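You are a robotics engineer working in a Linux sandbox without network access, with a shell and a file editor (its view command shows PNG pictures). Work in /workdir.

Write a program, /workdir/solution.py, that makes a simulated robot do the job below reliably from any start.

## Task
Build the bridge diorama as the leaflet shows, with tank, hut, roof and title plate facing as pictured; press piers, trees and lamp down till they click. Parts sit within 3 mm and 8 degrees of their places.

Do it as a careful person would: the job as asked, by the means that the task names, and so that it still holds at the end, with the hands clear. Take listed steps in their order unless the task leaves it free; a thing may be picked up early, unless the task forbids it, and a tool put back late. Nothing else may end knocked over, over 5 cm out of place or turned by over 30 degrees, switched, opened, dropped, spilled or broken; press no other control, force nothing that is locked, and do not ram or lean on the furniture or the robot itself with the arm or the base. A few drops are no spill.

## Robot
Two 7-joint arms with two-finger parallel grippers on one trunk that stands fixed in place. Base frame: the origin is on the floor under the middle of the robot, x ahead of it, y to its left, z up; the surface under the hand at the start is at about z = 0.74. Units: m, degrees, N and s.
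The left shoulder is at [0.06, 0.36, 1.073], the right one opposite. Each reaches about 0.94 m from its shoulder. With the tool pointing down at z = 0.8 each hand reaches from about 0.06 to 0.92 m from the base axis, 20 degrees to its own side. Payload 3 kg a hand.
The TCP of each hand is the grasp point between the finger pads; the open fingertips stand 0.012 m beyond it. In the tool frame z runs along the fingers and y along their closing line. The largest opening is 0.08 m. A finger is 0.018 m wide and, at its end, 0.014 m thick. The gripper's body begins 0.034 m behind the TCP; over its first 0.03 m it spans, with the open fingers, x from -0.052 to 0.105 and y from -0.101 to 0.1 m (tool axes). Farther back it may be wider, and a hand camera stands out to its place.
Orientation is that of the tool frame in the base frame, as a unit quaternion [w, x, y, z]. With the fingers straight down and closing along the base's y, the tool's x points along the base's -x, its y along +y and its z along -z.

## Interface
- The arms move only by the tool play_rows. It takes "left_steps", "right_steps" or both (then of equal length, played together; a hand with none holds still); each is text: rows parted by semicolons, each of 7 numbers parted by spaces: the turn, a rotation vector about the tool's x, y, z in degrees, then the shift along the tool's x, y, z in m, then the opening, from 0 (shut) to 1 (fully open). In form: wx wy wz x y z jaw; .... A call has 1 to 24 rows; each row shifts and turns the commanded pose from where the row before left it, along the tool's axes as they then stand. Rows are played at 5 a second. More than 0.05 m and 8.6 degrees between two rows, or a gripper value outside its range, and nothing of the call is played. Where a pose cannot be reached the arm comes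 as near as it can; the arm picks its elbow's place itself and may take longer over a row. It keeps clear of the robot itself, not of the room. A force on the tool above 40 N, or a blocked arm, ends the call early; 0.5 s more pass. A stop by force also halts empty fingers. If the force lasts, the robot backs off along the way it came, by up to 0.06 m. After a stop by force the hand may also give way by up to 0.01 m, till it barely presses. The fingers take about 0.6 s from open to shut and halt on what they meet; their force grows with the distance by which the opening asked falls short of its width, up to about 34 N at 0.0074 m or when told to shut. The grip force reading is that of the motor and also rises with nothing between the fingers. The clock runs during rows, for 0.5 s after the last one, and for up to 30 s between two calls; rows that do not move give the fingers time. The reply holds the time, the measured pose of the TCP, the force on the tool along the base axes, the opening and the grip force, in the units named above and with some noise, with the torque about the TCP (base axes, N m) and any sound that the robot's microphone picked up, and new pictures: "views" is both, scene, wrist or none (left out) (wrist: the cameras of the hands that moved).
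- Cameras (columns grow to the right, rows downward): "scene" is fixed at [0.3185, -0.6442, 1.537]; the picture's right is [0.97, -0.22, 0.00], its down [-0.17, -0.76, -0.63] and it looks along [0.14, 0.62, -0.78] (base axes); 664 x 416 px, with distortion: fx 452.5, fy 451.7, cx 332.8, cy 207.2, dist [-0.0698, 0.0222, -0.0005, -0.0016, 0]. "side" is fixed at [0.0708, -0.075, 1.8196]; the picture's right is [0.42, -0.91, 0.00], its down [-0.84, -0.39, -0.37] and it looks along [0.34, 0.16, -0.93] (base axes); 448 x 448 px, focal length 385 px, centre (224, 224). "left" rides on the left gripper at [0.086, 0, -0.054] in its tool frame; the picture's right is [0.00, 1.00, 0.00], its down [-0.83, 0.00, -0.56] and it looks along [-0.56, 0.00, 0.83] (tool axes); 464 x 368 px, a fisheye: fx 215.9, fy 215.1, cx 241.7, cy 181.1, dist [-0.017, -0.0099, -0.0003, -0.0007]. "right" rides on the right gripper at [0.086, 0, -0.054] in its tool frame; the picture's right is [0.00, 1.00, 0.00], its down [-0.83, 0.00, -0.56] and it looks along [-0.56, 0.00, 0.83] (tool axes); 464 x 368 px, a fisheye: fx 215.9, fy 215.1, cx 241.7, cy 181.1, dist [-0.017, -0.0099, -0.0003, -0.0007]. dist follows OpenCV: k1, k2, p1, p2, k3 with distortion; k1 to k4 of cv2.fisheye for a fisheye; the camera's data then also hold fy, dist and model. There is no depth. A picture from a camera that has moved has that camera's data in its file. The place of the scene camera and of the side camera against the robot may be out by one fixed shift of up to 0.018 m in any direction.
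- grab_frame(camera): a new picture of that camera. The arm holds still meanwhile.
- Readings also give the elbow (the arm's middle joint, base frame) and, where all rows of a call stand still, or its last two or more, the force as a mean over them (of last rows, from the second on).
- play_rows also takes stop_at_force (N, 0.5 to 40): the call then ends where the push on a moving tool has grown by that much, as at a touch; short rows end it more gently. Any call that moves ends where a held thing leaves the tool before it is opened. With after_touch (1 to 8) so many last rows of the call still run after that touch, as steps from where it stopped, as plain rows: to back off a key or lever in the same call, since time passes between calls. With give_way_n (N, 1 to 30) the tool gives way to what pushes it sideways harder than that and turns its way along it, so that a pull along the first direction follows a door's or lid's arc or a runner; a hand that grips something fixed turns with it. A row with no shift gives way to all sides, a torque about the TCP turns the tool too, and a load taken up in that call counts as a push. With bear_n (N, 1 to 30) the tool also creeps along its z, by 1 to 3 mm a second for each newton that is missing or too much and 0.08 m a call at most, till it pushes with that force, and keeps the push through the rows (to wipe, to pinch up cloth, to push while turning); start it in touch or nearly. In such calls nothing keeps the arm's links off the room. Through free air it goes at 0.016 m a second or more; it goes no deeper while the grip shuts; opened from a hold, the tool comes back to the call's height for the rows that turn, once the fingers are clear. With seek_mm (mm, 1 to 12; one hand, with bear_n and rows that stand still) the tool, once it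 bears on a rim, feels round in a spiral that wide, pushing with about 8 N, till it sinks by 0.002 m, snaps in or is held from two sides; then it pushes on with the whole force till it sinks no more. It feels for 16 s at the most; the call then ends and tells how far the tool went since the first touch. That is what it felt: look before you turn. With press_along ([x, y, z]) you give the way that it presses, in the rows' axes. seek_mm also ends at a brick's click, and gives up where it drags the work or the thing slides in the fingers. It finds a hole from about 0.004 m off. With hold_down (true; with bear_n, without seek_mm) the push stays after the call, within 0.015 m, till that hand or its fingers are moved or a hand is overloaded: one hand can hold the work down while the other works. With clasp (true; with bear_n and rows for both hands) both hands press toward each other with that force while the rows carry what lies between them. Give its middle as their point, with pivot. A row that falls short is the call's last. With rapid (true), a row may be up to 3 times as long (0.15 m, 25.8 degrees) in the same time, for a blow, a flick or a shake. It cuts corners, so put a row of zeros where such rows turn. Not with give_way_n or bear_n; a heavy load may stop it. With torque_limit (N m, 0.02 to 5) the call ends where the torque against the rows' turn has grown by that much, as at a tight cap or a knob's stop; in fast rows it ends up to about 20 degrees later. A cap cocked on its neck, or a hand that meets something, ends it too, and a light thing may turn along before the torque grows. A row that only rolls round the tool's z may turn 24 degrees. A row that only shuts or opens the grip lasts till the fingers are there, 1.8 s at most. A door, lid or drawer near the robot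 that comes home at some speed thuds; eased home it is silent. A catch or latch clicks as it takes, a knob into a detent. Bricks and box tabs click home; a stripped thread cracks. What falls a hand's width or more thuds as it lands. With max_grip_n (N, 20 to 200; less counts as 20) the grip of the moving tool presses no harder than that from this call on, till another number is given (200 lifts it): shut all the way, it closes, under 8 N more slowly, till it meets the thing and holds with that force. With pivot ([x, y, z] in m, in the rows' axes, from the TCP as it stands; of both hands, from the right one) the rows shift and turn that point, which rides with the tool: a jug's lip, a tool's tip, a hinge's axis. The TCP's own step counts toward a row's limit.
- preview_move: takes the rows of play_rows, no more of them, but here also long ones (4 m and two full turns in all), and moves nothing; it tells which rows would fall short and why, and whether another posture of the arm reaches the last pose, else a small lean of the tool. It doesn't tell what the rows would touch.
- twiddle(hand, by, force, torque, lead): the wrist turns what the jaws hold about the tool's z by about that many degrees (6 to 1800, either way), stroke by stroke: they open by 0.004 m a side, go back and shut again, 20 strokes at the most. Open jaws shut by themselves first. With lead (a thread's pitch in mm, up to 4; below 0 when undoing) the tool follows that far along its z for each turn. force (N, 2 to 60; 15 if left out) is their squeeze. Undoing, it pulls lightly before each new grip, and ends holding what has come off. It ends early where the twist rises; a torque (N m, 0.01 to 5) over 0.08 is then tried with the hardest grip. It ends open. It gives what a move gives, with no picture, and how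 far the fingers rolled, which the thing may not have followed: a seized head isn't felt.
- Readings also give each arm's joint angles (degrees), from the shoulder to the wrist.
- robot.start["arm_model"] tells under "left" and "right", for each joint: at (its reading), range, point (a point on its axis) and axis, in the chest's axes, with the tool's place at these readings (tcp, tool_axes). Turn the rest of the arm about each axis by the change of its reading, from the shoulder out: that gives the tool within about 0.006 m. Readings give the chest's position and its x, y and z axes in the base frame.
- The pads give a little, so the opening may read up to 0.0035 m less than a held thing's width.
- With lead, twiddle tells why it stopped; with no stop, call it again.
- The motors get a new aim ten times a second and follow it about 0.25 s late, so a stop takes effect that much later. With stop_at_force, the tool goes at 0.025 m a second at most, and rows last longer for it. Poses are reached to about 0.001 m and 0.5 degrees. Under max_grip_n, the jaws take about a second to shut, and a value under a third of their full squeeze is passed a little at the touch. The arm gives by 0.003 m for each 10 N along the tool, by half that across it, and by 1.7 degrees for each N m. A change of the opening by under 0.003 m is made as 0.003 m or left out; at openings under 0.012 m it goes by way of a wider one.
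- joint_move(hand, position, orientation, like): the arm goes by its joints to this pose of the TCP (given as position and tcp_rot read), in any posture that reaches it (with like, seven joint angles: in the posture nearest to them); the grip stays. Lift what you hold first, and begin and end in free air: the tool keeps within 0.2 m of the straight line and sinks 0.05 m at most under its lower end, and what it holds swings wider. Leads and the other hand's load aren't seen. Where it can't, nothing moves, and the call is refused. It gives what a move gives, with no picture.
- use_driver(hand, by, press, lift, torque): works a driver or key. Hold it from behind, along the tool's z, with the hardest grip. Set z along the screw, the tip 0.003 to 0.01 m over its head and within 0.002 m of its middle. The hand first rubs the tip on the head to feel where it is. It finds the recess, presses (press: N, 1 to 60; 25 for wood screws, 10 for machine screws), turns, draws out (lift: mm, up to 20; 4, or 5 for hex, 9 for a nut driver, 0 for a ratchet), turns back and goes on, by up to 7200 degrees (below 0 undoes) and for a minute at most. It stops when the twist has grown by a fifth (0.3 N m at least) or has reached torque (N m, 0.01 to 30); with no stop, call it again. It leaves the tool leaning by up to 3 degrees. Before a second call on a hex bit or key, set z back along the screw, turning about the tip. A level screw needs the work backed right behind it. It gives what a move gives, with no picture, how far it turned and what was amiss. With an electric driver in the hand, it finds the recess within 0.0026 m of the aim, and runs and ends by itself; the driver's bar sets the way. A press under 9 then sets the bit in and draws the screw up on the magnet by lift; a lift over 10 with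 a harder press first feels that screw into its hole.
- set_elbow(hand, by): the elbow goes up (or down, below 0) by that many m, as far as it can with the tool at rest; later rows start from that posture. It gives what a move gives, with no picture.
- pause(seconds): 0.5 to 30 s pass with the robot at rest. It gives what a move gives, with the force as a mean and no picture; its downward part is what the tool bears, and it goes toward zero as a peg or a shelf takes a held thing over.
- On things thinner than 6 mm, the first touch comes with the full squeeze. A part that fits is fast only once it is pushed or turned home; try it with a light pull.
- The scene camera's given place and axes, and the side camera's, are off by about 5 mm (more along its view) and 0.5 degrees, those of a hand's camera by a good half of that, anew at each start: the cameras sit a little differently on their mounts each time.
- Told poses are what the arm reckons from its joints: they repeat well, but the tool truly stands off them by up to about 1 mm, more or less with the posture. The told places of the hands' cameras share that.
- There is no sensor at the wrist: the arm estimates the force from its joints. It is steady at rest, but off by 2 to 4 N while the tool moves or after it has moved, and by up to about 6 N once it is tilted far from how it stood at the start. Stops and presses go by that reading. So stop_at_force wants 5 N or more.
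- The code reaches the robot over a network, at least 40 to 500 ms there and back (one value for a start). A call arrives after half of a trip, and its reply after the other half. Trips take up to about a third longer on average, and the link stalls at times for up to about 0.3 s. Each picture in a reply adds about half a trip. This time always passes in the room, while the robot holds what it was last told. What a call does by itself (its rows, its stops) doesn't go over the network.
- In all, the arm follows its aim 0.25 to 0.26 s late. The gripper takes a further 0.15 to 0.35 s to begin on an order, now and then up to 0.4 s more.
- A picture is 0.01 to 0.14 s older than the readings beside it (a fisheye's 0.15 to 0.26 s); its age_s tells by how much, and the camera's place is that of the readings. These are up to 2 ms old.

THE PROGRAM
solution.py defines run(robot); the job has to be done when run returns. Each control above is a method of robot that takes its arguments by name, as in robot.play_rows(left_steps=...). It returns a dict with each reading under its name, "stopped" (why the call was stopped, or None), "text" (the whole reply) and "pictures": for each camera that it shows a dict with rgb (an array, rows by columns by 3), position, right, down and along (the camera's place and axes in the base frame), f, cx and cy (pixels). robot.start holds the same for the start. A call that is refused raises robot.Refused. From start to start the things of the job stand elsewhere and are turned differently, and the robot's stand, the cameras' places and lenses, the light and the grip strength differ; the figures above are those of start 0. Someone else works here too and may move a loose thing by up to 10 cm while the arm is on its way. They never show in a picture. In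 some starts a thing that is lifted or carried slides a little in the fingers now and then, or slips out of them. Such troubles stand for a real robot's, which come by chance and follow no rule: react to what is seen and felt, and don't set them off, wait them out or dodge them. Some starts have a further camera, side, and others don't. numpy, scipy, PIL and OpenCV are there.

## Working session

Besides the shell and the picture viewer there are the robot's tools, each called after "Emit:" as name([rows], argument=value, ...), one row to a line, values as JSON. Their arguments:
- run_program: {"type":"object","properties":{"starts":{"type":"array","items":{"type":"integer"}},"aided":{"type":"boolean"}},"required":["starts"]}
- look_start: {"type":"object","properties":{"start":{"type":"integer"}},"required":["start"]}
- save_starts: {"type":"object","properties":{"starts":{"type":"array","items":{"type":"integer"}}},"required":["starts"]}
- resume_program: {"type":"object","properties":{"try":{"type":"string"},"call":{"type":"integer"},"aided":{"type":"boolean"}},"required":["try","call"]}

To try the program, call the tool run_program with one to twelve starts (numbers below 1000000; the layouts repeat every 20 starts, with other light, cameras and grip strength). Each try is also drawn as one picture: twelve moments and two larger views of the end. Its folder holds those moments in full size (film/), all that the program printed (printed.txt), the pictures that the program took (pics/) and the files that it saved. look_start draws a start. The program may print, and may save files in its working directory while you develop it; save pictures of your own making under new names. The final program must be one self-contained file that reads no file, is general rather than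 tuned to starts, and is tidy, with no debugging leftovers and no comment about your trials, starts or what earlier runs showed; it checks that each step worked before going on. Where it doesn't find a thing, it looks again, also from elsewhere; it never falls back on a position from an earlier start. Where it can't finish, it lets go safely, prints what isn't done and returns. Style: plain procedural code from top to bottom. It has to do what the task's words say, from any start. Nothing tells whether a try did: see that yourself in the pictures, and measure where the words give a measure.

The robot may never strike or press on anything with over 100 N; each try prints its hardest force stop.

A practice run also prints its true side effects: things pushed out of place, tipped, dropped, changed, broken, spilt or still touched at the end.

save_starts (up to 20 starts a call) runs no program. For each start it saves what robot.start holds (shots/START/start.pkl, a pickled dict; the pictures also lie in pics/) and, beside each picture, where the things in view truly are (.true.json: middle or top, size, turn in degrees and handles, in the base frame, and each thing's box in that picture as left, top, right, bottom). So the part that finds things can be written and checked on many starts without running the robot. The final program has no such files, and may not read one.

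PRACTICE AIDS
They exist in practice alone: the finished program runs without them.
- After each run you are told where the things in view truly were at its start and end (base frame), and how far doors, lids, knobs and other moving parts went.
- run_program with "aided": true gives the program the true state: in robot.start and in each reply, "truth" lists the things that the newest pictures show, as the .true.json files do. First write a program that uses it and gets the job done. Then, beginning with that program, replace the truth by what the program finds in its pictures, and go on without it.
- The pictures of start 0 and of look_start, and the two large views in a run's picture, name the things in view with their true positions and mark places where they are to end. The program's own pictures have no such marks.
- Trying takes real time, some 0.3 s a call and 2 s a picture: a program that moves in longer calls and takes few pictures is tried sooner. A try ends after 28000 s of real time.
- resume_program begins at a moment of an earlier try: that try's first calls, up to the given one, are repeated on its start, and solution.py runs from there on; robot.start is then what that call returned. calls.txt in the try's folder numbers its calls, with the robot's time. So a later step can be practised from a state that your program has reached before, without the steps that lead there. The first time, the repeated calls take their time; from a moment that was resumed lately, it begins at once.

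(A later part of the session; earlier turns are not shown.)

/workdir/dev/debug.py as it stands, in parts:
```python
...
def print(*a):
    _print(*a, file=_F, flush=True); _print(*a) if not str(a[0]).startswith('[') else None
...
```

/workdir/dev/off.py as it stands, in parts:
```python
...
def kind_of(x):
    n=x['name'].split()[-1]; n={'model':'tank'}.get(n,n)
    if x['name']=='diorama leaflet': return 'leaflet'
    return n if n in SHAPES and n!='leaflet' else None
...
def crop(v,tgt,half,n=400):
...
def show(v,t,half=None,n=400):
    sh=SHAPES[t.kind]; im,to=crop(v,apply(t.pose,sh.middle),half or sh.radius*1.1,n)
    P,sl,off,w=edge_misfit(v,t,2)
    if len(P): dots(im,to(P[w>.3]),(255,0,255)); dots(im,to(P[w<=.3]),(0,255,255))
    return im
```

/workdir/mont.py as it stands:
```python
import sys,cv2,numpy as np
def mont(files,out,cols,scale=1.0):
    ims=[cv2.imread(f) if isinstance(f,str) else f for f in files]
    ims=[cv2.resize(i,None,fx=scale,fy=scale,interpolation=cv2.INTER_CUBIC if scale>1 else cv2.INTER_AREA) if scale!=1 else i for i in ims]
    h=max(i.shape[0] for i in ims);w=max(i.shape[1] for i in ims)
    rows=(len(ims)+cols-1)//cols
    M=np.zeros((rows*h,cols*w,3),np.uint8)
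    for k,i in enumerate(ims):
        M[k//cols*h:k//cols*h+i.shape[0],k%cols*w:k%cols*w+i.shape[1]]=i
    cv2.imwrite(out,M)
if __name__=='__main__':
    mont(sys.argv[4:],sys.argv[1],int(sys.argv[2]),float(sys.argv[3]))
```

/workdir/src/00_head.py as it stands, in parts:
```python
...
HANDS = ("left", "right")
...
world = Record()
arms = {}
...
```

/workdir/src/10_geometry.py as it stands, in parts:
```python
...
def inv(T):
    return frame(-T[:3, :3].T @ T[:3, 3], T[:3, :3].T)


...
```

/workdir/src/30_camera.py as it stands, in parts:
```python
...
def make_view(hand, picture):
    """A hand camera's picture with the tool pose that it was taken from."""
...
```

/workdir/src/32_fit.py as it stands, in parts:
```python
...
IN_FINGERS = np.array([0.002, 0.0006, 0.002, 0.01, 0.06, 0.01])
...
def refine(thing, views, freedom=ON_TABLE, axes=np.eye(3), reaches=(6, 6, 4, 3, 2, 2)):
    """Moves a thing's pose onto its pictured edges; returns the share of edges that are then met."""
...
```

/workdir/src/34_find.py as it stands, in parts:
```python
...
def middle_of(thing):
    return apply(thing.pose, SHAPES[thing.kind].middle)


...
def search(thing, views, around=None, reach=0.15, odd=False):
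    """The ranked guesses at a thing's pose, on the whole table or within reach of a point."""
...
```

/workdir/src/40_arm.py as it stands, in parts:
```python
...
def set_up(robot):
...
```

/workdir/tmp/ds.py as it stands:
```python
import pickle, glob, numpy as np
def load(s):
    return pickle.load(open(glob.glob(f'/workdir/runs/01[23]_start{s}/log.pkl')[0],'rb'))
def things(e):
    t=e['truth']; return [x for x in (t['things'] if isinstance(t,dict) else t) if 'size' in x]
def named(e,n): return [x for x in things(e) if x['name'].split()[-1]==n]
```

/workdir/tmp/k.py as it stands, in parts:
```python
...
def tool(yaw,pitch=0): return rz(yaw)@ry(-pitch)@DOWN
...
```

Emit:
run_program(starts=[0,2,3,4,5,6,7,8,9,10], aided=true)

```text
start 0: the program ran to its end; ended at 1170 s after 871 calls; force stops 0; side effects: none; picture: runs/015_start0/film.png
truly, at the start (base frame, m): diorama base middle [0.466, 0.149, 0.765], turned -93.0 degrees; bridge truss middle [0.638, 0.405, 0.757], turned -76.0 degrees; bridge truss middle [0.524, 0.446, 0.757], turned -92.0 degrees; bridge deck middle [0.441, 0.447, 0.745], turned -94.0 degrees; guard hut middle [0.282, 0.052, 0.757], turned -152.0 degrees; hut roof middle [0.645, -0.266, 0.751], turned -112.0 degrees; title plate middle [0.355, -0.346, 0.749], turned -151.0 degrees; forest green model middle [0.354, -0.264, 0.757], turned 169.0 degrees; bridge pier middle [0.346, 0.399, 0.75], turned -168.0 degrees; model tree middle [0.596, -0.17, 0.753], turned 140.0 degrees; bridge pier middle [0.31, 0.524, 0.75], turned 150.0 degrees; model tree middle [0.406, -0.165, 0.753], turned -90.0 degrees; model street lamp middle [0.342, -0.098, 0.748], turned 74.0 degrees; diorama leaflet middle [0.762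, 0.089, 0.873], turned -90.0 degrees; blue retail carton middle [0.856, -0.253, 0.815], turned -92.0 degrees; yellow flock jar middle [0.836, 0.47, 0.776], turned -74.0 degrees
truly, at the end (base frame, m): diorama base middle [0.465, 0.15, 0.765], turned -93.0 degrees; bridge truss middle [0.501, 0.149, 0.791], turned -93.0 degrees; bridge truss middle [0.43, 0.152, 0.791], turned 87.0 degrees; bridge deck middle [0.465, 0.15, 0.78], turned -92.0 degrees; guard hut middle [0.517, 0.028, 0.799], turned -93.0 degrees; hut roof middle [0.6, 0.018, 0.75], turned 28.0 degrees; title plate middle [0.393, 0.154, 0.763], turned -92.0 degrees; forest green model middle [0.465, 0.143, 0.798], turned -92.0 degrees; bridge pier middle [0.467, 0.19, 0.767], turned -93.0 degrees; model tree middle [0.596, -0.17, 0.753], turned 140.0 degrees; bridge pier middle [0.464, 0.11, 0.767], turned -92.0 degrees; model tree middle [0.406, -0.165, 0.753], turned -90.0 degrees; model street lamp middle [0.342, -0.098, 0.748], turned 74.0 degrees
truly, parts that move: green gift box lid flap turns from 90 (shut) to 0 (open) degrees: 0 at the start, 0 to 0 on the way, 0 at the end; green gift box lid turns from 90 (shut) to 0 (open) degrees: 0 at the start, 0 to 0 on the way, 0 at the end; green gift box left lid wing turns from 90 (shut) to 0 (open) degrees: 0 at the start, 0 to 0 on the way, 0 at the end
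Trying again: the fingers met something beside the pier.
Trying again: the tank is caught.
Trying again: the tank is not in the fingers.
Trying again: the right arm was stopped on its way.
Trying again: the roof is not where it was.
Trying again: the roof is not where it was.
Trying again: the roof is not where it was.
Trying again: the roof is not where it was.
Trying again: the roof is not where it was.
Trying again: the roof is not where it was.
Trying again: the roof is not where it was.
Trying again: the roof is not where it was.
Trying again: the roof is not where it was.
Trying again: the roof is not where it was.
Trying again: the roof is not where it was.
Trying again: the roof is not where it was.
Trying again: the roof is not where it was.
Not done: roof, lamp, tree, tree

start 2: the program ran to its end; ended at 832 s after 471 calls; force stops 0; side effects: none; picture: runs/015_start2/film.png
truly, at the start (base frame, m): diorama base middle [0.561, 0.15, 0.765], turned -90.0 degrees; bridge truss middle [0.648, 0.454, 0.757], turned -90.0 degrees; bridge truss middle [0.736, 0.439, 0.757], turned -96.0 degrees; bridge deck middle [0.525, 0.412, 0.745], turned 172.0 degrees; guard hut middle [0.715, -0.164, 0.757], turned 81.0 degrees; hut roof middle [0.73, -0.088, 0.751], turned -73.0 degrees; title plate middle [0.545, -0.186, 0.749], turned 106.0 degrees; forest green model middle [0.427, -0.341, 0.757], turned -67.0 degrees; bridge pier middle [0.705, 0.204, 0.75], turned -29.0 degrees; model tree middle [0.5, -0.076, 0.753], turned 71.0 degrees; bridge pier middle [0.414, 0.277, 0.75], turned 123.0 degrees; model tree middle [0.41, -0.092, 0.753], turned -14.0 degrees; model street lamp middle [0.763, -0.331, 0.748], turned -55.0 degrees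; diorama leaflet middle [0.885, 0.193, 0.873], turned -83.0 degrees
truly, at the end (base frame, m): diorama base middle [0.56, 0.154, 0.765], turned -93.0 degrees; bridge truss middle [0.595, 0.153, 0.791], turned -93.0 degrees; bridge truss middle [0.524, 0.156, 0.791], turned 87.0 degrees; bridge deck middle [0.559, 0.154, 0.78], turned 87.0 degrees; guard hut middle [0.61, 0.031, 0.799], turned -93.0 degrees; hut roof middle [0.611, 0.031, 0.82], turned -93.0 degrees; title plate middle [0.488, 0.158, 0.763], turned -93.0 degrees; forest green model middle [0.558, 0.148, 0.798], turned -94.0 degrees; bridge pier middle [0.562, 0.194, 0.767], turned 87.0 degrees; model tree middle [0.509, 0.265, 0.822], turned 28.0 degrees; bridge pier middle [0.558, 0.114, 0.767], turned 87.0 degrees; model tree middle [0.623, 0.273, 0.822], turned 178.0 degrees; model street lamp middle [0.509, 0.054, 0.816], turned -41.0 degrees
truly, parts that move: green gift box lid flap turns from 90 (shut) to 0 (open) degrees: 0 at the start, 0 to 0 on the way, 0 at the end; green gift box left lid wing turns from 90 (shut) to 0 (open) degrees: 0 at the start, 0 to 0 on the way, 0 at the end; green gift box lid turns from 90 (shut) to 0 (open) degrees: 0 at the start, 0 to 0 on the way, 0 at the end
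The diorama is built.

start 3: the program ran to its end; ended at 944 s after 533 calls; force stops 0; side effects: none; picture: runs/015_start3/film.png
truly, at the start (base frame, m): diorama base middle [0.388, 0.058, 0.765], turned -87.0 degrees; bridge truss middle [0.487, 0.381, 0.757], turned -79.0 degrees; bridge truss middle [0.639, 0.276, 0.757], turned -52.0 degrees; bridge deck middle [0.404, 0.338, 0.745], turned 91.0 degrees; guard hut middle [0.321, -0.178, 0.757], turned 87.0 degrees; hut roof middle [0.613, -0.327, 0.751], turned 159.0 degrees; title plate middle [0.241, -0.034, 0.749], turned 64.0 degrees; forest green model middle [0.455, -0.502, 0.757], turned -142.0 degrees; bridge pier middle [0.298, 0.498, 0.75], turned 26.0 degrees; model tree middle [0.372, -0.249, 0.753], turned 9.0 degrees; bridge pier middle [0.276, 0.349, 0.75], turned -128.0 degrees; model tree middle [0.347, -0.378, 0.753], turned 38.0 degrees; model street lamp middle [0.241, -0.143, 0.748], turned 119.0 degrees; blue retail carton middle [0.806, -0.353, 0.815], turned -92.0 degrees; blue retail carton middle [0.806, -0.35, 0.765], turned -88.0 degrees; diorama leaflet middle [0.673, -0.04, 0.873], turned -92.0 degrees
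truly, at the end (base frame, m): diorama base middle [0.387, 0.059, 0.765], turned -87.0 degrees; bridge truss middle [0.351, 0.058, 0.791], turned -87.0 degrees; bridge truss middle [0.423, 0.061, 0.791], turned 93.0 degrees; bridge deck middle [0.387, 0.059, 0.78], turned 92.0 degrees; guard hut middle [0.449, -0.059, 0.799], turned -87.0 degrees; hut roof middle [0.449, -0.059, 0.82], turned 93.0 degrees; title plate middle [0.315, 0.056, 0.763], turned -87.0 degrees; forest green model middle [0.388, 0.052, 0.798], turned -87.0 degrees; bridge pier middle [0.389, 0.019, 0.767], turned -87.0 degrees; model tree middle [0.326, 0.165, 0.822], turned 55.0 degrees; bridge pier middle [0.385, 0.099, 0.767], turned -88.0 degrees; model tree middle [0.439, 0.184, 0.822], turned -71.0 degrees; model street lamp middle [0.345, -0.045, 0.816], turned -109.0 degrees
truly, parts that move: green gift box lid flap turns from 90 (shut) to 0 (open) degrees: 0 at the start, 0 to 0 on the way, 0 at the end; green gift box lid turns from 90 (shut) to 0 (open) degrees: 0 at the start, 0 to 0 on the way, 0 at the end
Trying again: the plate does not go into its place.
Trying again: the plate has slid in the fingers.
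The diorama is built.

start 4: the program ran to its end; ended at 919 s after 521 calls; force stops 0; side effects: none; picture: runs/015_start4/film.png
truly, at the start (base frame, m): diorama base middle [0.575, 0.097, 0.765], turned 91.0 degrees; bridge truss middle [0.572, 0.384, 0.757], turned -89.0 degrees; bridge truss middle [0.795, 0.322, 0.757], turned -93.0 degrees; bridge deck middle [0.475, 0.48, 0.745], turned 47.0 degrees; guard hut middle [0.794, -0.274, 0.757], turned -56.0 degrees; hut roof middle [0.72, -0.297, 0.751], turned 0.0 degrees; title plate middle [0.454, -0.118, 0.749], turned -41.0 degrees; forest green model middle [0.638, -0.316, 0.757], turned 71.0 degrees; bridge pier middle [0.401, 0.258, 0.75], turned -3.0 degrees; model tree middle [0.475, -0.458, 0.753], turned 131.0 degrees; bridge pier middle [0.427, 0.084, 0.75], turned 169.0 degrees; model tree middle [0.593, -0.135, 0.753], turned 40.0 degrees; model street lamp middle [0.499, -0.225, 0.748], turned 145.0 degrees; diorama leaflet middle [0.803, 0.018, 0.873], turned -88.0 degrees; yellow flock jar middle [0.936, 0.37, 0.776], turned -74.0 degrees; brown flock jar middle [0.948, 0.445, 0.776], turned -88.0 degrees
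truly, at the end (base frame, m): diorama base middle [0.575, 0.097, 0.765], turned 91.0 degrees; bridge truss middle [0.539, 0.097, 0.791], turned -89.0 degrees; bridge truss middle [0.611, 0.098, 0.791], turned -89.0 degrees; bridge deck middle [0.575, 0.097, 0.78], turned -88.0 degrees; guard hut middle [0.516, 0.216, 0.799], turned 91.0 degrees; hut roof middle [0.516, 0.217, 0.82], turned 91.0 degrees; title plate middle [0.647, 0.099, 0.763], turned 91.0 degrees; forest green model middle [0.576, 0.104, 0.798], turned 91.0 degrees; bridge pier middle [0.574, 0.137, 0.767], turned -89.0 degrees; model tree middle [0.519, -0.026, 0.822], turned -151.0 degrees; bridge pier middle [0.576, 0.057, 0.767], turned 91.0 degrees; model tree middle [0.633, -0.01, 0.822], turned -150.0 degrees; model street lamp middle [0.619, 0.2, 0.816], turned 8.0 degrees
truly, parts that move: green gift box lid flap turns from 90 (shut) to 0 (open) degrees: 0 at the start, 0 to 0 on the way, 0 at the end
Trying again: the tank is caught.
Trying again: the tank is not in the fingers.
The diorama is built.

start 5: the program ran to its end; ended at 941 s after 484 calls; force stops 0; side effects: none; picture: runs/015_start5/film.png
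truly, at the start (base frame, m): diorama base middle [0.609, 0.101, 0.765], turned -90.0 degrees; bridge truss middle [0.68, 0.36, 0.757], turned -110.0 degrees; bridge truss middle [0.732, 0.421, 0.757], turned -89.0 degrees; bridge deck middle [0.551, 0.422, 0.745], turned -102.0 degrees; guard hut middle [0.914, -0.135, 0.757], turned 94.0 degrees; hut roof middle [0.664, -0.117, 0.751], turned 110.0 degrees; title plate middle [0.457, -0.072, 0.749], turned 120.0 degrees; forest green model middle [0.501, -0.226, 0.757], turned -167.0 degrees; bridge pier middle [0.541, 0.303, 0.75], turned -92.0 degrees; model tree middle [0.49, -0.362, 0.753], turned 48.0 degrees; bridge pier middle [0.447, 0.443, 0.75], turned 129.0 degrees; model tree middle [0.675, -0.208, 0.753], turned -31.0 degrees; model street lamp middle [0.789, -0.189, 0.748], turned 127.0 degrees
truly, at the end (base frame, m): diorama base middle [0.612, 0.104, 0.765], turned -91.0 degrees; bridge truss middle [0.68, 0.36, 0.757], turned -110.0 degrees; bridge truss middle [0.732, 0.421, 0.757], turned -89.0 degrees; bridge deck middle [0.611, 0.105, 0.78], turned -91.0 degrees; guard hut middle [0.914, -0.135, 0.757], turned 94.0 degrees; hut roof middle [0.664, -0.117, 0.751], turned 110.0 degrees; title plate middle [0.457, -0.072, 0.749], turned 120.0 degrees; forest green model middle [0.549, -0.244, 0.757], turned 73.0 degrees; bridge pier middle [0.612, 0.144, 0.767], turned -91.0 degrees; model tree middle [0.49, -0.362, 0.753], turned 48.0 degrees; bridge pier middle [0.611, 0.064, 0.767], turned 89.0 degrees; model tree middle [0.675, -0.208, 0.753], turned -31.0 degrees; model street lamp middle [0.789, -0.189, 0.748], turned 127.0 degrees
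truly, parts that move: green gift box lid flap turns from 90 (shut) to 0 (open) degrees: 0 at the start, 0 to 0 on the way, 0 at the end
Trying again: the pier does not sit right.
Trying again: the pier does not sit right.
Trying again: the pier does not sit right.
Not done: tank, truss, truss, plate, hut, roof, lamp, tree, tree

start 6: the program ran to its end; ended at 891 s after 527 calls; force stops 0; side effects: none; picture: runs/015_start6/film.png
truly, at the start (base frame, m): diorama base middle [0.377, 0.144, 0.765], turned 91.0 degrees; bridge truss middle [0.492, 0.504, 0.757], turned -80.0 degrees; bridge truss middle [0.541, 0.376, 0.757], turned -87.0 degrees; bridge deck middle [0.621, 0.478, 0.745], turned -92.0 degrees; guard hut middle [0.504, -0.321, 0.757], turned -13.0 degrees; hut roof middle [0.439, -0.125, 0.751], turned -80.0 degrees; title plate middle [0.374, -0.102, 0.749], turned -77.0 degrees; forest green model middle [0.578, -0.223, 0.757], turned -37.0 degrees; bridge pier middle [0.407, 0.402, 0.75], turned 5.0 degrees; model tree middle [0.573, -0.097, 0.753], turned -89.0 degrees; bridge pier middle [0.282, 0.52, 0.75], turned 128.0 degrees; model tree middle [0.349, -0.297, 0.753], turned 92.0 degrees; model street lamp middle [0.354, -0.195, 0.748], turned 156.0 degrees; diorama leaflet middle [0.724, 0.107, 0.873], turned -89.0 degrees; blue retail carton middle [0.806, -0.253, 0.815], turned -92.0 degrees; yellow flock jar middle [0.786, 0.47, 0.776], turned -74.0 degrees
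truly, at the end (base frame, m): diorama base middle [0.374, 0.142, 0.765], turned 91.0 degrees; bridge truss middle [0.41, 0.143, 0.791], turned -89.0 degrees; bridge truss middle [0.338, 0.142, 0.791], turned -89.0 degrees; bridge deck middle [0.375, 0.142, 0.78], turned 91.0 degrees; guard hut middle [0.315, 0.261, 0.799], turned 91.0 degrees; hut roof middle [0.315, 0.262, 0.82], turned 91.0 degrees; title plate middle [0.446, 0.144, 0.763], turned 91.0 degrees; forest green model middle [0.375, 0.149, 0.798], turned 90.0 degrees; bridge pier middle [0.375, 0.102, 0.767], turned -89.0 degrees; model tree middle [0.432, 0.035, 0.822], turned 5.0 degrees; bridge pier middle [0.373, 0.182, 0.767], turned 91.0 degrees; model tree middle [0.318, 0.019, 0.822], turned -119.0 degrees; model street lamp middle [0.418, 0.245, 0.816], turned -66.0 degrees
truly, parts that move: green gift box lid flap turns from 90 (shut) to 0 (open) degrees: 0 at the start, 0 to 0 on the way, 0 at the end; green gift box lid turns from 90 (shut) to 0 (open) degrees: 0 at the start, 0 to 0 on the way, 0 at the end; green gift box right lid wing turns from 90 (shut) to 0 (open) degrees: 0 at the start, 0 to 0 on the way, 0 at the end; green gift box left lid wing turns from 90 (shut) to 0 (open) degrees: 0 at the start, 0 to 0 on the way, 0 at the end
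Trying again: the left arm refuses a move: it found no way there; nothing moved.
Trying again: the pier does not sit right.
Trying again: the pier does not sit right.
Trying again: the fingers did not close on the tree.
The diorama is built.

start 7: the program ran to its end; ended at 871 s after 566 calls; force stops 0; side effects: none; picture: runs/015_start7/film.png
truly, at the start (base frame, m): diorama base middle [0.466, 0.115, 0.765], turned -90.0 degrees; bridge truss middle [0.487, 0.458, 0.757], turned -99.0 degrees; bridge truss middle [0.573, 0.393, 0.757], turned -82.0 degrees; bridge deck middle [0.347, 0.503, 0.745], turned -23.0 degrees; guard hut middle [0.365, -0.134, 0.757], turned 16.0 degrees; hut roof middle [0.379, -0.249, 0.751], turned 103.0 degrees; title plate middle [0.37, -0.19, 0.749], turned 5.0 degrees; forest green model middle [0.537, -0.359, 0.757], turned -148.0 degrees; bridge pier middle [0.373, 0.377, 0.75], turned 179.0 degrees; model tree middle [0.612, -0.064, 0.753], turned -73.0 degrees; bridge pier middle [0.309, 0.121, 0.75], turned 111.0 degrees; model tree middle [0.583, -0.222, 0.753], turned 68.0 degrees; model street lamp middle [0.365, -0.324, 0.748], turned -26.0 degrees; diorama leaflet middle [0.774, 0.068, 0.873], turned -91.0 degrees; yellow flock jar middle [0.836, 0.42, 0.776], turned -74.0 degrees; blue retail carton middle [0.856, -0.303, 0.815], turned -92.0 degrees
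truly, at the end (base frame, m): diorama base middle [0.453, 0.119, 0.765], turned -91.0 degrees; bridge truss middle [0.418, 0.12, 0.791], turned 89.0 degrees; bridge truss middle [0.49, 0.119, 0.791], turned -91.0 degrees; bridge deck middle [0.454, 0.119, 0.78], turned -91.0 degrees; guard hut middle [0.508, -0.002, 0.799], turned -91.0 degrees; hut roof middle [0.508, -0.003, 0.82], turned 89.0 degrees; title plate middle [0.382, 0.12, 0.763], turned -91.0 degrees; forest green model middle [0.454, 0.111, 0.798], turned -91.0 degrees; bridge pier middle [0.453, 0.079, 0.767], turned -91.0 degrees; model tree middle [0.399, 0.228, 0.822], turned 32.0 degrees; bridge pier middle [0.454, 0.159, 0.767], turned -91.0 degrees; model tree middle [0.514, 0.24, 0.822], turned 71.0 degrees; model street lamp middle [0.405, 0.018, 0.816], turned -89.0 degrees
truly, parts that move: green gift box lid flap turns from 90 (shut) to 0 (open) degrees: 0 at the start, 0 to 0 on the way, 0 at the end
Trying again: the plate does not go into its place.
Trying again: the plate does not go into its place.
Trying again: the plate does not go into its place.
Trying again: the plate has slid in the fingers.
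Trying again: the plate has slid in the fingers.
Trying again: the plate does not go into its place.
The diorama is built.

start 8: the program ran to its end; ended at 711 s after 431 calls; force stops 0; side effects: none; picture: runs/015_start8/film.png
truly, at the start (base frame, m): diorama base middle [0.529, 0.013, 0.765], turned -107.0 degrees; bridge truss middle [0.6, 0.402, 0.757], turned -82.0 degrees; bridge truss middle [0.721, 0.369, 0.757], turned -62.0 degrees; bridge deck middle [0.491, 0.441, 0.745], turned 87.0 degrees; guard hut middle [0.358, -0.071, 0.757], turned 161.0 degrees; hut roof middle [0.373, -0.215, 0.751], turned 101.0 degrees; title plate middle [0.556, -0.279, 0.749], turned 120.0 degrees; forest green model middle [0.493, -0.461, 0.757], turned 127.0 degrees; bridge pier middle [0.361, 0.29, 0.75], turned -167.0 degrees; model tree middle [0.67, -0.383, 0.753], turned 67.0 degrees; bridge pier middle [0.379, 0.403, 0.75], turned -54.0 degrees; model tree middle [0.464, -0.287, 0.753], turned -121.0 degrees; model street lamp middle [0.636, -0.2, 0.748], turned -8.0 degrees; diorama leaflet middle [0.805, 0.037, 0.873], turned -85.0 degrees; yellow flock jar middle [0.886, 0.37, 0.776], turned -74.0 degrees; brown flock jar middle [0.898, 0.445, 0.776], turned -88.0 degrees
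truly, at the end (base frame, m): diorama base middle [0.535, 0.016, 0.765], turned -109.0 degrees; bridge truss middle [0.6, 0.402, 0.757], turned -82.0 degrees; bridge truss middle [0.721, 0.369, 0.757], turned -62.0 degrees; bridge deck middle [0.491, 0.441, 0.745], turned 87.0 degrees; guard hut middle [0.358, -0.071, 0.757], turned 161.0 degrees; hut roof middle [0.373, -0.215, 0.751], turned 101.0 degrees; title plate middle [0.556, -0.279, 0.749], turned 120.0 degrees; forest green model middle [0.493, -0.461, 0.757], turned 127.0 degrees; bridge pier middle [0.547, 0.054, 0.767], turned 72.0 degrees; model tree middle [0.67, -0.383, 0.753], turned 67.0 degrees; bridge pier middle [0.379, 0.403, 0.75], turned -54.0 degrees; model tree middle [0.464, -0.287, 0.753], turned -121.0 degrees; model street lamp middle [0.636, -0.2, 0.748], turned -8.0 degrees
truly, parts that move: green gift box lid flap turns from 90 (shut) to 0 (open) degrees: 0 at the start, 0 to 0 on the way, 0 at the end
Trying again: the pier does not sit right.
Trying again: the pier does not sit right.
Trying again: the pier does not sit right.
Trying again: the pier does not sit right.
Trying again: the pier does not sit right.
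Trying again: the pier does not sit right.
Trying again: the pier does not sit right.
Trying again: the pier does not sit right.
Trying again: the pier does not sit right.
Trying again: the pier does not sit right.
Trying again: the pier does not sit right.
Trying again: the pier does not sit right.
Trying again: the pier does not sit right.
Not done: pier, pier, deck, tank, truss, truss, plate, hut, roof, lamp, tree, tree

start 9: the program ran to its end; ended at 943 s after 577 calls; force stops 0; side effects: none; picture: runs/015_start9/film.png
truly, at the start (base frame, m): diorama base middle [0.588, 0.044, 0.765], turned 89.0 degrees; bridge truss middle [0.558, 0.311, 0.757], turned -96.0 degrees; bridge truss middle [0.654, 0.414, 0.757], turned -120.0 degrees; bridge deck middle [0.451, 0.477, 0.745], turned -157.0 degrees; guard hut middle [0.618, -0.2, 0.757], turned 114.0 degrees; hut roof middle [0.417, 0.008, 0.751], turned -171.0 degrees; title plate middle [0.506, -0.216, 0.749], turned 176.0 degrees; forest green model middle [0.642, -0.35, 0.757], turned 170.0 degrees; bridge pier middle [0.443, 0.315, 0.75], turned 69.0 degrees; model tree middle [0.511, -0.432, 0.753], turned -130.0 degrees; bridge pier middle [0.408, 0.222, 0.75], turned 176.0 degrees; model tree middle [0.681, -0.275, 0.753], turned -15.0 degrees; model street lamp middle [0.678, -0.187, 0.748], turned 81.0 degrees; blue retail carton middle [0.956, -0.353, 0.815], turned -92.0 degrees; diorama leaflet middle [0.858, 0.017, 0.873], turned -96.0 degrees; blue retail carton middle [0.956, -0.35, 0.765], turned -88.0 degrees
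truly, at the end (base frame, m): diorama base middle [0.585, 0.047, 0.765], turned 90.0 degrees; bridge truss middle [0.55, 0.048, 0.791], turned -90.0 degrees; bridge truss middle [0.621, 0.047, 0.791], turned -90.0 degrees; bridge deck middle [0.586, 0.047, 0.78], turned 90.0 degrees; guard hut middle [0.529, 0.168, 0.799], turned 90.0 degrees; hut roof middle [0.529, 0.168, 0.82], turned -90.0 degrees; title plate middle [0.657, 0.047, 0.763], turned 90.0 degrees; forest green model middle [0.587, 0.053, 0.798], turned 90.0 degrees; bridge pier middle [0.585, 0.087, 0.767], turned 90.0 degrees; model tree middle [0.527, -0.074, 0.822], turned 30.0 degrees; bridge pier middle [0.585, 0.007, 0.767], turned 90.0 degrees; model tree middle [0.641, -0.061, 0.822], turned -178.0 degrees; model street lamp middle [0.631, 0.149, 0.816], turned 35.0 degrees
truly, parts that move: green gift box lid flap turns from 90 (shut) to 0 (open) degrees: 0 at the start, 0 to 0 on the way, 0 at the end; green gift box lid turns from 90 (shut) to 0 (open) degrees: 0 at the start, 0 to 0 on the way, 0 at the end; green gift box left lid wing turns from 90 (shut) to 0 (open) degrees: 0 at the start, 0 to 0 on the way, 0 at the end
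Trying again: the truss does not sit right.
Trying again: the truss does not sit right.
Trying again: the truss does not sit right.
Trying again: the truss does not sit right.
The diorama is built.

start 10: the program ran to its end; ended at 860 s after 487 calls; force stops 0; side effects: none; picture: runs/015_start10/film.png
truly, at the start (base frame, m): diorama base middle [0.411, 0.05, 0.765], turned -90.0 degrees; bridge truss middle [0.498, 0.319, 0.757], turned -81.0 degrees; bridge truss middle [0.557, 0.403, 0.757], turned -107.0 degrees; bridge deck middle [0.379, 0.314, 0.745], turned -176.0 degrees; guard hut middle [0.242, 0.054, 0.757], turned 50.0 degrees; hut roof middle [0.366, -0.198, 0.751], turned -80.0 degrees; title plate middle [0.261, -0.02, 0.749], turned 169.0 degrees; forest green model middle [0.32, -0.381, 0.757], turned -75.0 degrees; bridge pier middle [0.245, 0.196, 0.75], turned -153.0 degrees; model tree middle [0.481, -0.157, 0.753], turned -58.0 degrees; bridge pier middle [0.272, 0.412, 0.75], turned -178.0 degrees; model tree middle [0.605, -0.229, 0.753], turned 2.0 degrees; model street lamp middle [0.455, -0.37, 0.748], turned -10.0 degrees; diorama leaflet middle [0.72, 0.056, 0.873], turned -86.0 degrees; blue retail carton middle [0.806, -0.353, 0.815], turned -92.0 degrees; blue retail carton middle [0.806, -0.35, 0.765], turned -88.0 degrees
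truly, at the end (base frame, m): diorama base middle [0.411, 0.049, 0.765], turned -86.0 degrees; bridge truss middle [0.446, 0.051, 0.791], turned -86.0 degrees; bridge truss middle [0.375, 0.047, 0.791], turned 93.0 degrees; bridge deck middle [0.41, 0.049, 0.78], turned 93.0 degrees; guard hut middle [0.475, -0.068, 0.799], turned -86.0 degrees; hut roof middle [0.475, -0.068, 0.82], turned 94.0 degrees; title plate middle [0.339, 0.044, 0.763], turned -86.0 degrees; forest green model middle [0.411, 0.042, 0.798], turned -86.0 degrees; bridge pier middle [0.408, 0.089, 0.767], turned 94.0 degrees; model tree middle [0.348, 0.153, 0.822], turned -163.0 degrees; bridge pier middle [0.413, 0.009, 0.767], turned 94.0 degrees; model tree middle [0.461, 0.174, 0.822], turned -151.0 degrees; model street lamp middle [0.371, -0.056, 0.816], turned 156.0 degrees
truly, parts that move: green gift box lid flap turns from 90 (shut) to 0 (open) degrees: 0 at the start, 0 to 0 on the way, 0 at the end
Trying again: the fingers did not close on the pier.
The diorama is built.
```

```bash
cd /workdir; cat > tmp/lg.sh <<'E'
#!/bin/bash
# lg.sh run from to
cut -c1-${4:-200} /workdir/runs/$1/log.txt | awk '!(s==$0){print} {s=$0}' | sed -n "$2,$3p"
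E
chmod +x tmp/lg.sh; tmp/lg.sh 015_start8 1 50; echo; grep -h "SITS.*False" runs/015_start*/log.txt | cut -c1-200
```

```text
[53 80s p16] survey cpu 40 ['base', 'leaflet', 'deck', 'tank', 'roof', 'truss', 'truss', 'plate', 'tree', 'tree', 'hut', 'pier', 'pier', 'lamp'] {'left': array([-2.2,  0.3,  3.1]), 'right': array([-1.
[53 80s p16] PLAN pier cpu 2.7: l 0.1 w15 tilt30 at [347.2 284.4] > l 0.7 w15 tilt60 at [477. 280.] relay
[58 122s p17]   spot pier True cpu 1.1 est-true [ 0.8 -0.1 -0. ]  tilt 90.0/90
[58 122s p17]   facing True est-true [ 0.9 -0.  -0. ]  tilt 90.0/90
[62 130s p17]   pick True gap 15.0
[65 137s p18]   load gap 15.0 at [ -7.  -36.   34.6] est-true [ 0.5  0.3 -1.2] yaw 0.0 tilt 1.3/1
[70 146s p18] PLAN pier cpu 0.5: l 0.0 w20 tilt0 at [477. 280.] > l 1.0 w20 tilt0 at [541.4  50.9] final
[75 153s p19]   spot pier True cpu 0.7 est-true [ 0.4  0.4 -0. ] yaw 0.8 tilt 0.0/0
[79 160s p19]   pick True gap 19.5
[83 166s p20]   load gap 19.5 at [ 0.  -1.9 22.2] est-true [ 2.  -0.3 -0.7] yaw 0.2 tilt 0.5/1
[83 166s p20]     base est-true [ 1.4 -0.7  1.1] yaw 0.2 tilt 0.2/0 z 0.6
[86 171s p21]   load gap 19.5 at [ 0.  -2.  22.2] est-true [ 1.7 -0.7 -0.8] yaw 0.3 tilt 0.5/1
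[86 171s p21]     base est-true [ 1.7 -0.6  1.2] yaw 0.2 tilt 0.2/0 z 0.7
[88 175s p21]     height 0.4 F [-0.9 -0.2  6.1]
[91 180s p21]     press True F 19.3 (unloaded 2.0)
[96 185s p22]     base est-true [ 1.2 -0.5  1. ] yaw 0.2 tilt 0.1/0 z 0.5
[96 185s p22]   SITS pier False seat [-39.9   1.4  11.7] agree 0.96 est-true [ 1.9 -0.7 -1.9] yaw 0.0 tilt 0.9/0 TRUE on base [-39.8   0.4] foot 14.0 mid 27.0 yaw -180.0 tilt 0
Trying again: the pier does not sit right.
[97 187s p22] PLAN pier cpu 0.7: l 1.4 w20 tilt1 at [543.1  50.3] > l 1.0 w20 tilt0 at [541.8  50.7] final
[101 191s p23]   spot pier True cpu 0.1 est-true [ 1.9 -0.9 -1.9] yaw 0.1 tilt 0.9/0
[105 199s p23]   pick True gap 19.5
[108 201s p24]   load gap 19.5 at [-0.1 -0.1 20.7] est-true [ 2.4 -1.4 -1.3] yaw 0.8 tilt 0.6/2
[108 201s p24]     base est-true [  1.2  -0.5 -70. ] yaw 0.2 tilt 0.1/2 z 0.5
[111 208s p25]   load gap 19.5 at [-0.1  0.1 20.6] est-true [ 1.9 -0.6 -1.9] yaw 0.8 tilt 0.3/1
[111 208s p25]     base est-true [  3.2  -1.5 -14. ] yaw 1.2 tilt 0.1/1 z 0.5
[113 214s p25]     height -1.3 F [-2.7 -2.9 -2.9]
[118 222s p25]     press False F 37.6 (unloaded -9.6)
[123 227s p26]     base est-true [ 1.2 -1.   0.8] yaw 0.4 tilt 0.2/0 z 0.3
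[123 227s p26]   SITS pier True seat [-39.7   0.4  12.9] agree 0.96 est-true [ 0.9 -0.9 -0.9] yaw 0.5 tilt 0.7/0 TRUE on base [-39.8   0.4] foot 14.0 mid 27.0 yaw -180.0 tilt 0
Trying again: the pier does not sit right.
[124 229s p26] PLAN pier cpu 0.6: l 1.1 w20 tilt1 at [541.   49.9] > l 1.0 w20 tilt0 at [540.6  50.3] final
[128 233s p27]   spot pier True cpu 0.1 est-true [ 0.9 -0.8 -0.9] yaw 0.4 tilt 0.7/0
[132 240s p27]   pick True gap 19.5
[135 242s p28]   load gap 19.5 at [-0.3  0.6 20.8] est-true [ 0.9 -0.5 -0.1] yaw 0.7 tilt 1.0/2
[135 242s p28]     base est-true [  1.2  -1.  -68.2] yaw 0.4 tilt 0.2/2 z 0.3
[138 249s p29]   load gap 19.5 at [-0.2  0.6 21.3] est-true [ 0.8 -0.2 -1.4] yaw 0.4 tilt 1.0/2
[138 249s p29]     base est-true [  1.6  -0.9 -12.3] yaw 0.5 tilt 0.4/2 z 0.2
[140 254s p29]     height -0.4 F [-2.5  0.2 -6.9]
[146 262s p29]     press False F 36.6 (unloaded -11.4)
[151 268s p30]     base est-true [ 0.9 -0.3  0.7] yaw 0.3 tilt 0.2/0 z 0.2
[151 268s p30]   SITS pier True seat [-39.4  -0.3  13.7] agree 0.96 est-true [-0.1 -0.2 -0.2] yaw 0.2 tilt 1.2/0 TRUE on base [-39.8   0.4] foot 14.0 mid 27.0 yaw -180.0 tilt 0
Trying again: the pier does not sit right.
[152 271s p30] PLAN pier cpu 0.6: l 1.1 w20 tilt1 at [540.9  49.6] > l 1.0 w20 tilt0 at [541.4  50. ] final
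[156 274s p31]   spot pier True cpu 0.1 est-true [ 0.1 -0.  -0.2] yaw 0.2 tilt 1.2/0
[160 281s p31]   pick True gap 19.5
[163 283s p32]   load gap 19.5 at [ 0.3 -0.3 21. ] est-true [-0.  -0.6 -1.2] yaw 0.5 tilt 1.5/2
[163 283s p32]     base est-true [  0.9  -0.3 -68.3] yaw 0.3 tilt 0.2/2 z 0.2
[166 290s p33]   load gap 19.5 at [ 0.2 -0.3 20.4] est-true [-0.1 -0.3  0. ] yaw 0.6 tilt 0.7/3
[166 290s p33]     base est-true [ -0.1  -0.3 -12.3] yaw 0.3 tilt 0.2/3 z 0.2
[168 297s p33]     height 0.5 F [-0.8 -0.8 -9.6]

[112 216s p24]   SITS pier False seat [-39.7  -1.9  15.8] agree 0.96 est-true [-1.4  0.3  2.1] yaw -0.4 tilt 1.1/0 TRUE on base [-40.   0.] foot 14.0 mid 27.0 yaw 0.0 tilt 0
[168 300s p32]   SITS pier False seat [-39.9   2.2  11.8] agree 0.97 est-true [ 2.   0.6 -4.1] yaw -0.8 tilt 1.4/0 TRUE on base [-40.    0.3] foot 15.0 mid 29.0 yaw 0.0 tilt 0
[165 288s p30]   SITS pier False seat [39.9 -1.  11.6] agree 0.99 est-true [ 1.  -0.2 -2. ] yaw 0.0 tilt 0.4/0 TRUE on base [40.  -0.7] foot 14.0 mid 27.0 yaw 0.0 tilt 0
[192 330s p34]   SITS pier False seat [39.8 -2.8 16.9] agree 0.94 est-true [ 1.7 -0.8  3.1] yaw -0.6 tilt 2.3/0 TRUE on base [40.  -0.7] foot 14.0 mid 27.0 yaw 0.0 tilt 0
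[96 185s p22]   SITS pier False seat [-39.9   1.4  11.7] agree 0.96 est-true [ 1.9 -0.7 -1.9] yaw 0.0 tilt 0.9/0 TRUE on base [-39.8   0.4] foot 14.0 mid 27.0 yaw -180.0 tilt 0
[235 398s p42]   SITS pier False seat [-39.8   1.1  11.6] agree 0.97 est-true [ 2.  -0.8 -2.1] yaw 0.2 tilt 0.9/0 TRUE on base [-39.8   0.4] foot 14.0 mid 27.0 yaw -180.0 tilt 0
[346 574s p58]   SITS pier False seat [-40.2   1.6  11.5] agree 0.97 est-true [ 1.7 -0.9 -1.9] yaw 0.1 tilt 1.7/0 TRUE on base [-40.2   0.6] foot 14.0 mid 27.0 yaw -180.0 tilt 0
[401 661s p66]   SITS pier False seat [-40.3   1.   11.6] agree 0.97 est-true [ 1.4 -0.7 -2.2] yaw 0.0 tilt 1.4/0 TRUE on base [-40.2   0.6] foot 14.0 mid 27.0 yaw -180.0 tilt 0
[429 705s p70]   SITS pier False seat [-40.    1.9  10.7] agree 0.98 est-true [ 2.6 -0.9 -3. ] yaw -0.2 tilt 1.5/0 TRUE on base [-39.8  -1. ] foot 14.0 mid 27.0 yaw -179.0 tilt 0
[220 355s p42]   SITS truss False seat [-3.7 35.9 31.8] agree 0.91 est-true [ 0.2 -3.4 -2.3] yaw -0.2 tilt 0.5/0 TRUE on base [ 1.4 36. ] foot 34.0 mid 51.0 yaw -180.0 tilt 0
[260 407s p50]   SITS truss False seat [ -3.3 -36.   32.1] agree 0.94 est-true [-0.2 -2.5 -1.8] yaw -0.3 tilt 1.0/0 TRUE on base [  0.6 -36. ] foot 34.0 mid 51.0 yaw -180.0 tilt 0
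[280 432s p54]   SITS truss False seat [ -3.4 -35.9  31.9] agree 0.94 est-true [-0.1 -2.6 -2.2] yaw -0.1 tilt 0.9/0 TRUE on base [  0.6 -36. ] foot 34.0 mid 51.0 yaw -180.0 tilt 0
[318 492s p60]   SITS truss False seat [ -3.2 -36.6  32. ] agree 0.95 est-true [ 0.4 -2.3 -2.2] yaw -0.1 tilt 1.0/0 TRUE on base [  0.6 -36. ] foot 34.0 mid 51.0 yaw -180.0 tilt 0
```

```bash
cd /workdir && for s in 0 2 3 4 5 6 7 8 9 10; do echo == $s; grep -h "stopped\|Error\|Traceback" runs/015_start$s/log.txt | cut -c1-220 | head -8; done; tail -22 runs/015_start5/log.txt | cut -c1-200
```

```text
== 0
[180 281s p35]    play_rows stopped: stopped in row 5 (left hand): the held thing left the tool; the commanded pose is now the measured one heard: None
[306 447s p63]    play_rows stopped: stopped in row 2 (left hand): it sank and bears again, or is held from two sides; the commanded pose is now the measured one heard: None
[306 447s p63]   SEEK : [[1.0, 0.0, -0.0001], [0.0, 1.0, 0.0], [0.0001, 0.0, 1.0]] stopped in row 2 (left hand): it sank and bears again, or is held from two sides; the commanded pose is now the measured one
[348 514s p71]    joint_move stopped: stopped (right hand): the held thing left the tool; the commanded pose is now the measured one heard: thud
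Trying again: the right arm was stopped on its way.
== 2
[373 660s p68]    play_rows stopped: stopped in row 2 (right hand): it sank and bears again, or is held from two sides; the commanded pose is now the measured one heard: None
[373 660s p68]   SEEK : [[1.0, 0.0, 0.0], [0.0, 1.0, 0.0], [0.0, 0.0, 1.0]] stopped in row 2 (right hand): it sank and bears again, or is held from two sides; the commanded pose is now the measured one
== 3
[267 459s p50]    play_rows stopped: stopped in row 2 (left hand): it sank and bears again, or is held from two sides; the commanded pose is now the measured one heard: None
[267 459s p50]   SEEK : [[1.0, 0.0, 0.0], [0.0, 1.0, 0.0], [0.0, 0.0, 1.0]] stopped in row 2 (left hand): it sank and bears again, or is held from two sides; the commanded pose is now the measured one
[273 473s p51]    play_rows stopped: stopped in row 2 (left hand): it sank and bears again, or is held from two sides; the commanded pose is now the measured one heard: None
[273 473s p51]   SEEK : [[1.0, 0.0, 0.0001], [0.0, 1.0, 0.0001], [-0.0001, -0.0001, 1.0]] stopped in row 2 (left hand): it sank and bears again, or is held from two sides; the commanded pose is now the measured one
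[425 742s p77]    play_rows stopped: stopped in row 2 (left hand): it sank and bears again, or is held from two sides; the commanded pose is now the measured one heard: snap
[425 742s p77]   SEEK : [[1.0, 0.0, 0.0], [0.0, 1.0, 0.0], [0.0, 0.0, 1.0]] heard: snap stopped in row 2 (left hand): it sank and bears again, or is held from two sides; the commanded pose is now the measured one
== 4
[189 348s p35]    play_rows stopped: stopped in row 5 (right hand): the held thing left the tool; the commanded pose is now the measured one heard: None
== 5
[165 295s p31]    play_rows stopped: None heard: pop
== 6
[175 305s p31]    play_rows stopped: None heard: pop
[201 341s p35]    play_rows stopped: None heard: pop
== 7
[248 372s p48]    play_rows stopped: stopped in row 2 (left hand): it sank and bears again, or is held from two sides; the commanded pose is now the measured one heard: None
[248 372s p48]   SEEK : [[1.0, 0.0, 0.0], [0.0, 1.0, 0.0], [0.0, 0.0, 1.0]] stopped in row 2 (left hand): it sank and bears again, or is held from two sides; the commanded pose is now the measured one
[254 384s p49]    play_rows stopped: stopped in row 2 (left hand): it sank and bears again, or is held from two sides; the commanded pose is now the measured one heard: None
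[254 384s p49]   SEEK : [[1.0, 0.0, 0.0], [0.0, 1.0, 0.0001], [0.0, -0.0001, 1.0]] stopped in row 2 (left hand): it sank and bears again, or is held from two sides; the commanded pose is now the measured one
[288 439s p54]    play_rows stopped: stopped in row 2 (left hand): it sank and bears again, or is held from two sides; the commanded pose is now the measured one heard: None
[288 439s p54]   SEEK : [[1.0, 0.0, -0.0001], [0.0, 1.0, 0.0001], [0.0001, -0.0001, 1.0]] stopped in row 2 (left hand): it sank and bears again, or is held from two sides; the commanded pose is now the measured one
[294 450s p55]    play_rows stopped: stopped in row 2 (left hand): it sank and bears again, or is held from two sides; the commanded pose is now the measured one heard: None
[294 450s p55]   SEEK : [[1.0, 0.0, 0.0], [0.0, 1.0, 0.0], [0.0, 0.0, 1.0]] stopped in row 2 (left hand): it sank and bears again, or is held from two sides; the commanded pose is now the measured one
== 8
== 9
[395 615s p74]    play_rows stopped: stopped in row 2 (right hand): it sank and bears again, or is held from two sides; the commanded pose is now the measured one heard: None
[395 615s p74]   SEEK : [[1.0, -0.0001, 0.0001], [0.0001, 1.0, 0.0], [-0.0001, 0.0, 1.0]] stopped in row 2 (right hand): it sank and bears again, or is held from two sides; the commanded pose is now the measured one
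== 10
[276 474s p52]    play_rows stopped: stopped in row 2 (right hand): it sank and bears again, or is held from two sides; the commanded pose is now the measured one heard: None
[276 474s p52]   SEEK : [[1.0, 0.0, 0.0], [0.0, 1.0, 0.0], [0.0, 0.0, 1.0]] stopped in row 2 (right hand): it sank and bears again, or is held from two sides; the commanded pose is now the measured one
[403 769s p64] PLAN tank cpu 11.0: r 0.0 w50 tilt0 at [ 547.9 -245.3] > r 0.0 w50 tilt0 at [ 547.9 -245.3] relay
[407 783s p65]   spot tank True cpu 0.6 est-true [-0.4 -0.2 -0.9] yaw -0.9 tilt 0.0/0
[411 791s p65]   pick True gap 49.3
[414 793s p66]   load gap 49.3 at [-15.9  -0.3  18.8] est-true [ 0.2  0.5 -0.9] yaw -0.4 tilt 0.5/0
[419 801s p66] PLAN tank cpu 11.0: r 0.0 w50 tilt0 at [ 547.9 -245.3] > r 0.0 w50 tilt0 at [ 547.9 -245.3] relay
[423 815s p67]   spot tank True cpu 0.6 est-true [-0.5 -0.7 -0.9] yaw -0.6 tilt 0.0/0
[427 824s p67]   pick True gap 49.3
[430 826s p68]   load gap 49.3 at [-15.2  -0.4  17.8] est-true [-0.5 -0.8 -0.5] yaw -0.4 tilt 0.5/0
[435 834s p68] PLAN tank cpu 11.8: r 0.0 w50 tilt0 at [ 547.9 -245.3] > r 0.0 w50 tilt0 at [ 547.9 -245.3] relay
[439 849s p69]   spot tank True cpu 0.6 est-true [-1.1 -0.1 -0.9] yaw -0.7 tilt 0.0/0
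[443 857s p69]   pick True gap 49.3
[446 859s p70]   load gap 49.3 at [-15.5  -0.3  18.3] est-true [ 0.2  0.1 -0.2] yaw -0.6 tilt 0.6/0
[451 868s p70] PLAN tank cpu 13.6: r 0.0 w50 tilt0 at [ 547.9 -245.3] > r 0.0 w50 tilt0 at [ 547.9 -245.3] relay
[455 884s p71]   spot tank True cpu 0.7 est-true [-0.5 -0.4 -0.9] yaw -0.8 tilt 0.0/0
[459 893s p71]   pick True gap 49.3
[462 895s p72]   load gap 49.3 at [-15.5  -0.4  18. ] est-true [-0.3 -1.  -0.1] yaw -0.7 tilt 0.6/0
[467 903s p72] PLAN tank cpu 12.8: r 0.0 w50 tilt0 at [ 547.9 -245.3] > r 0.0 w50 tilt0 at [ 547.9 -245.3] relay
[471 919s p73]   spot tank True cpu 0.6 est-true [-0.5 -0.2 -0.9] yaw -0.9 tilt 0.0/0
[475 927s p73]   pick True gap 49.3
[478 929s p74]   load gap 49.3 at [-15.7  -0.3  17.8] est-true [ 0.2 -0.2 -0.2] yaw -0.8 tilt 1.0/0
Not done: tank, truss, truss, plate, hut, roof, lamp, tree, tree
[484 941s p74] END cpu 252
```

```bash
cd /workdir
cat > dev/rep.py <<'E'
# replay harness for debug runs
exec(open('/workdir/dev/off.py').read())
def open_run(name):
    d=pickle.load(open(f'/workdir/runs/{name}/dbg.pkl','rb')); set_up(Record(start=dict(d['start'],pictures=d['pics'])))
    for h in HANDS: arms[h].mount=d['arms'][h]['mount']; arms[h].white=d['arms'][h]['white']
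    for k,v in d['world'].items(): setattr(world,k,v)
    return d['log']
def enter(e):
    world.reading=e['reading']; p=dict(e['pic']); p['rgb']=cv2.imdecode(p['rgb'],1)
    v=make_view(e['hand'],p); v.e=e; import copy
    world.things=[Record(**copy.deepcopy(t)) for t in e['things']]
    for h in HANDS: arms[h].load=None
    for t in world.things:
        if t.hand: t.pose=v.tool@inv(t.grasp.pose); arms[t.hand].load=t
    if len(world.things)>1: world.base,world.leaflet=world.things[:2]
    return v
def truth_of(e,t):
    c=[x for x in e['truth'] if kind_of(x)==t.kind]
    return min(c,key=lambda x:np.linalg.norm(np.array(x['centre'])-middle_of(t))) if c else None
def caller(e): return '/'.join(x for x in e['stack'] if x not in('g','snapshot','call'))
E
python3 - <<'E'
import re,glob,collections
st=collections.defaultdict(list)
for f in sorted(glob.glob('/workdir/runs/01[45]_start*/log.txt')):
    kind=None; first=False
    for l in open(f):
        m=re.search(r'PLAN (\w+)',l)
        if m: kind=m.group(1); first=True
        m=re.search(r'height (\S+)',l)
        if m and first: st[kind].append(float(m.group(1))); first=False
for k,v in st.items(): print(k,v)
E
cat > tmp/t30.py <<'E'
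exec(open('/workdir/dev/rep.py').read())
ims=[]
for r in sys.argv[2:]:
    log=open_run(r); n=0
    for e in log:
        if 'line_up' in e['stack'] and any(t['hand'] and t['kind']==sys.argv[1] for t in e['things']):
            n+=1
            if n==2:
                v=enter(e); p=arms[v.hand].load; refine(p,[v],IN_FINGERS,v.tool[:3,:3]); ims.append(show(v,p,.055,440)); im,_=crop(v,middle_of(p),.055,440); ims.append(im)
mont(ims,'/workdir/tmp/a.png',4,1)
E
export OMP_NUM_THREADS=1 OPENBLAS_NUM_THREADS=1; python3 tmp/t30.py plate 015_start3 015_start7 015_start2 015_start4
```

```text
pier [0.6, 0.6, 0.6, 0.5, 0.1, 0.4, 2.3, 0.6, 2.3, 0.5, -1.1, 1.9, 0.5, 0.2, 0.2, 0.6, 0.4, 1.3, 2.0, 0.5, -0.0, 0.4, -1.3, -0.4, 0.5, 0.3, -0.1, 0.3, -0.4, 0.6, -0.8, -1.6, 0.0, 0.7, 0.8, 0.2]
deck [0.9, 0.2, 6.0, 0.5, 0.5, 0.4, 0.4, 0.6, 0.6]
tank [-0.3, 0.1, 0.5, -0.5, -0.4, -0.3, -0.8, -0.4]
truss [-1.4, -0.4, 0.0, -0.4, 1.6, -0.3, -0.2, -0.5, -0.5, 0.3, 0.5, 5.1, -0.2, -0.7, 0.3, 0.4, 0.7, 0.7, 0.2, 1.2]
plate [5.0, 3.6, 3.7, 3.2, 1.5, 1.1, 1.8, 5.5, 7.5, 6.8, 5.7, 4.8, 3.7]
hut [0.3, 1.2, 1.3, 5.2, 0.4, 4.2, 5.0, 6.1]
roof [1.9, 1.3, 1.7, 6.2, 1.5, 0.8, 1.6]
lamp [3.4, 8.5, 9.6, 2.4, 2.5, 4.0, 1.9]
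tree [8.9, 1.6, 1.0, 1.8, 2.1, 2.2, 1.7, 2.7, 1.9, 2.5, 1.3, 1.7, 2.6, 1.8]
```

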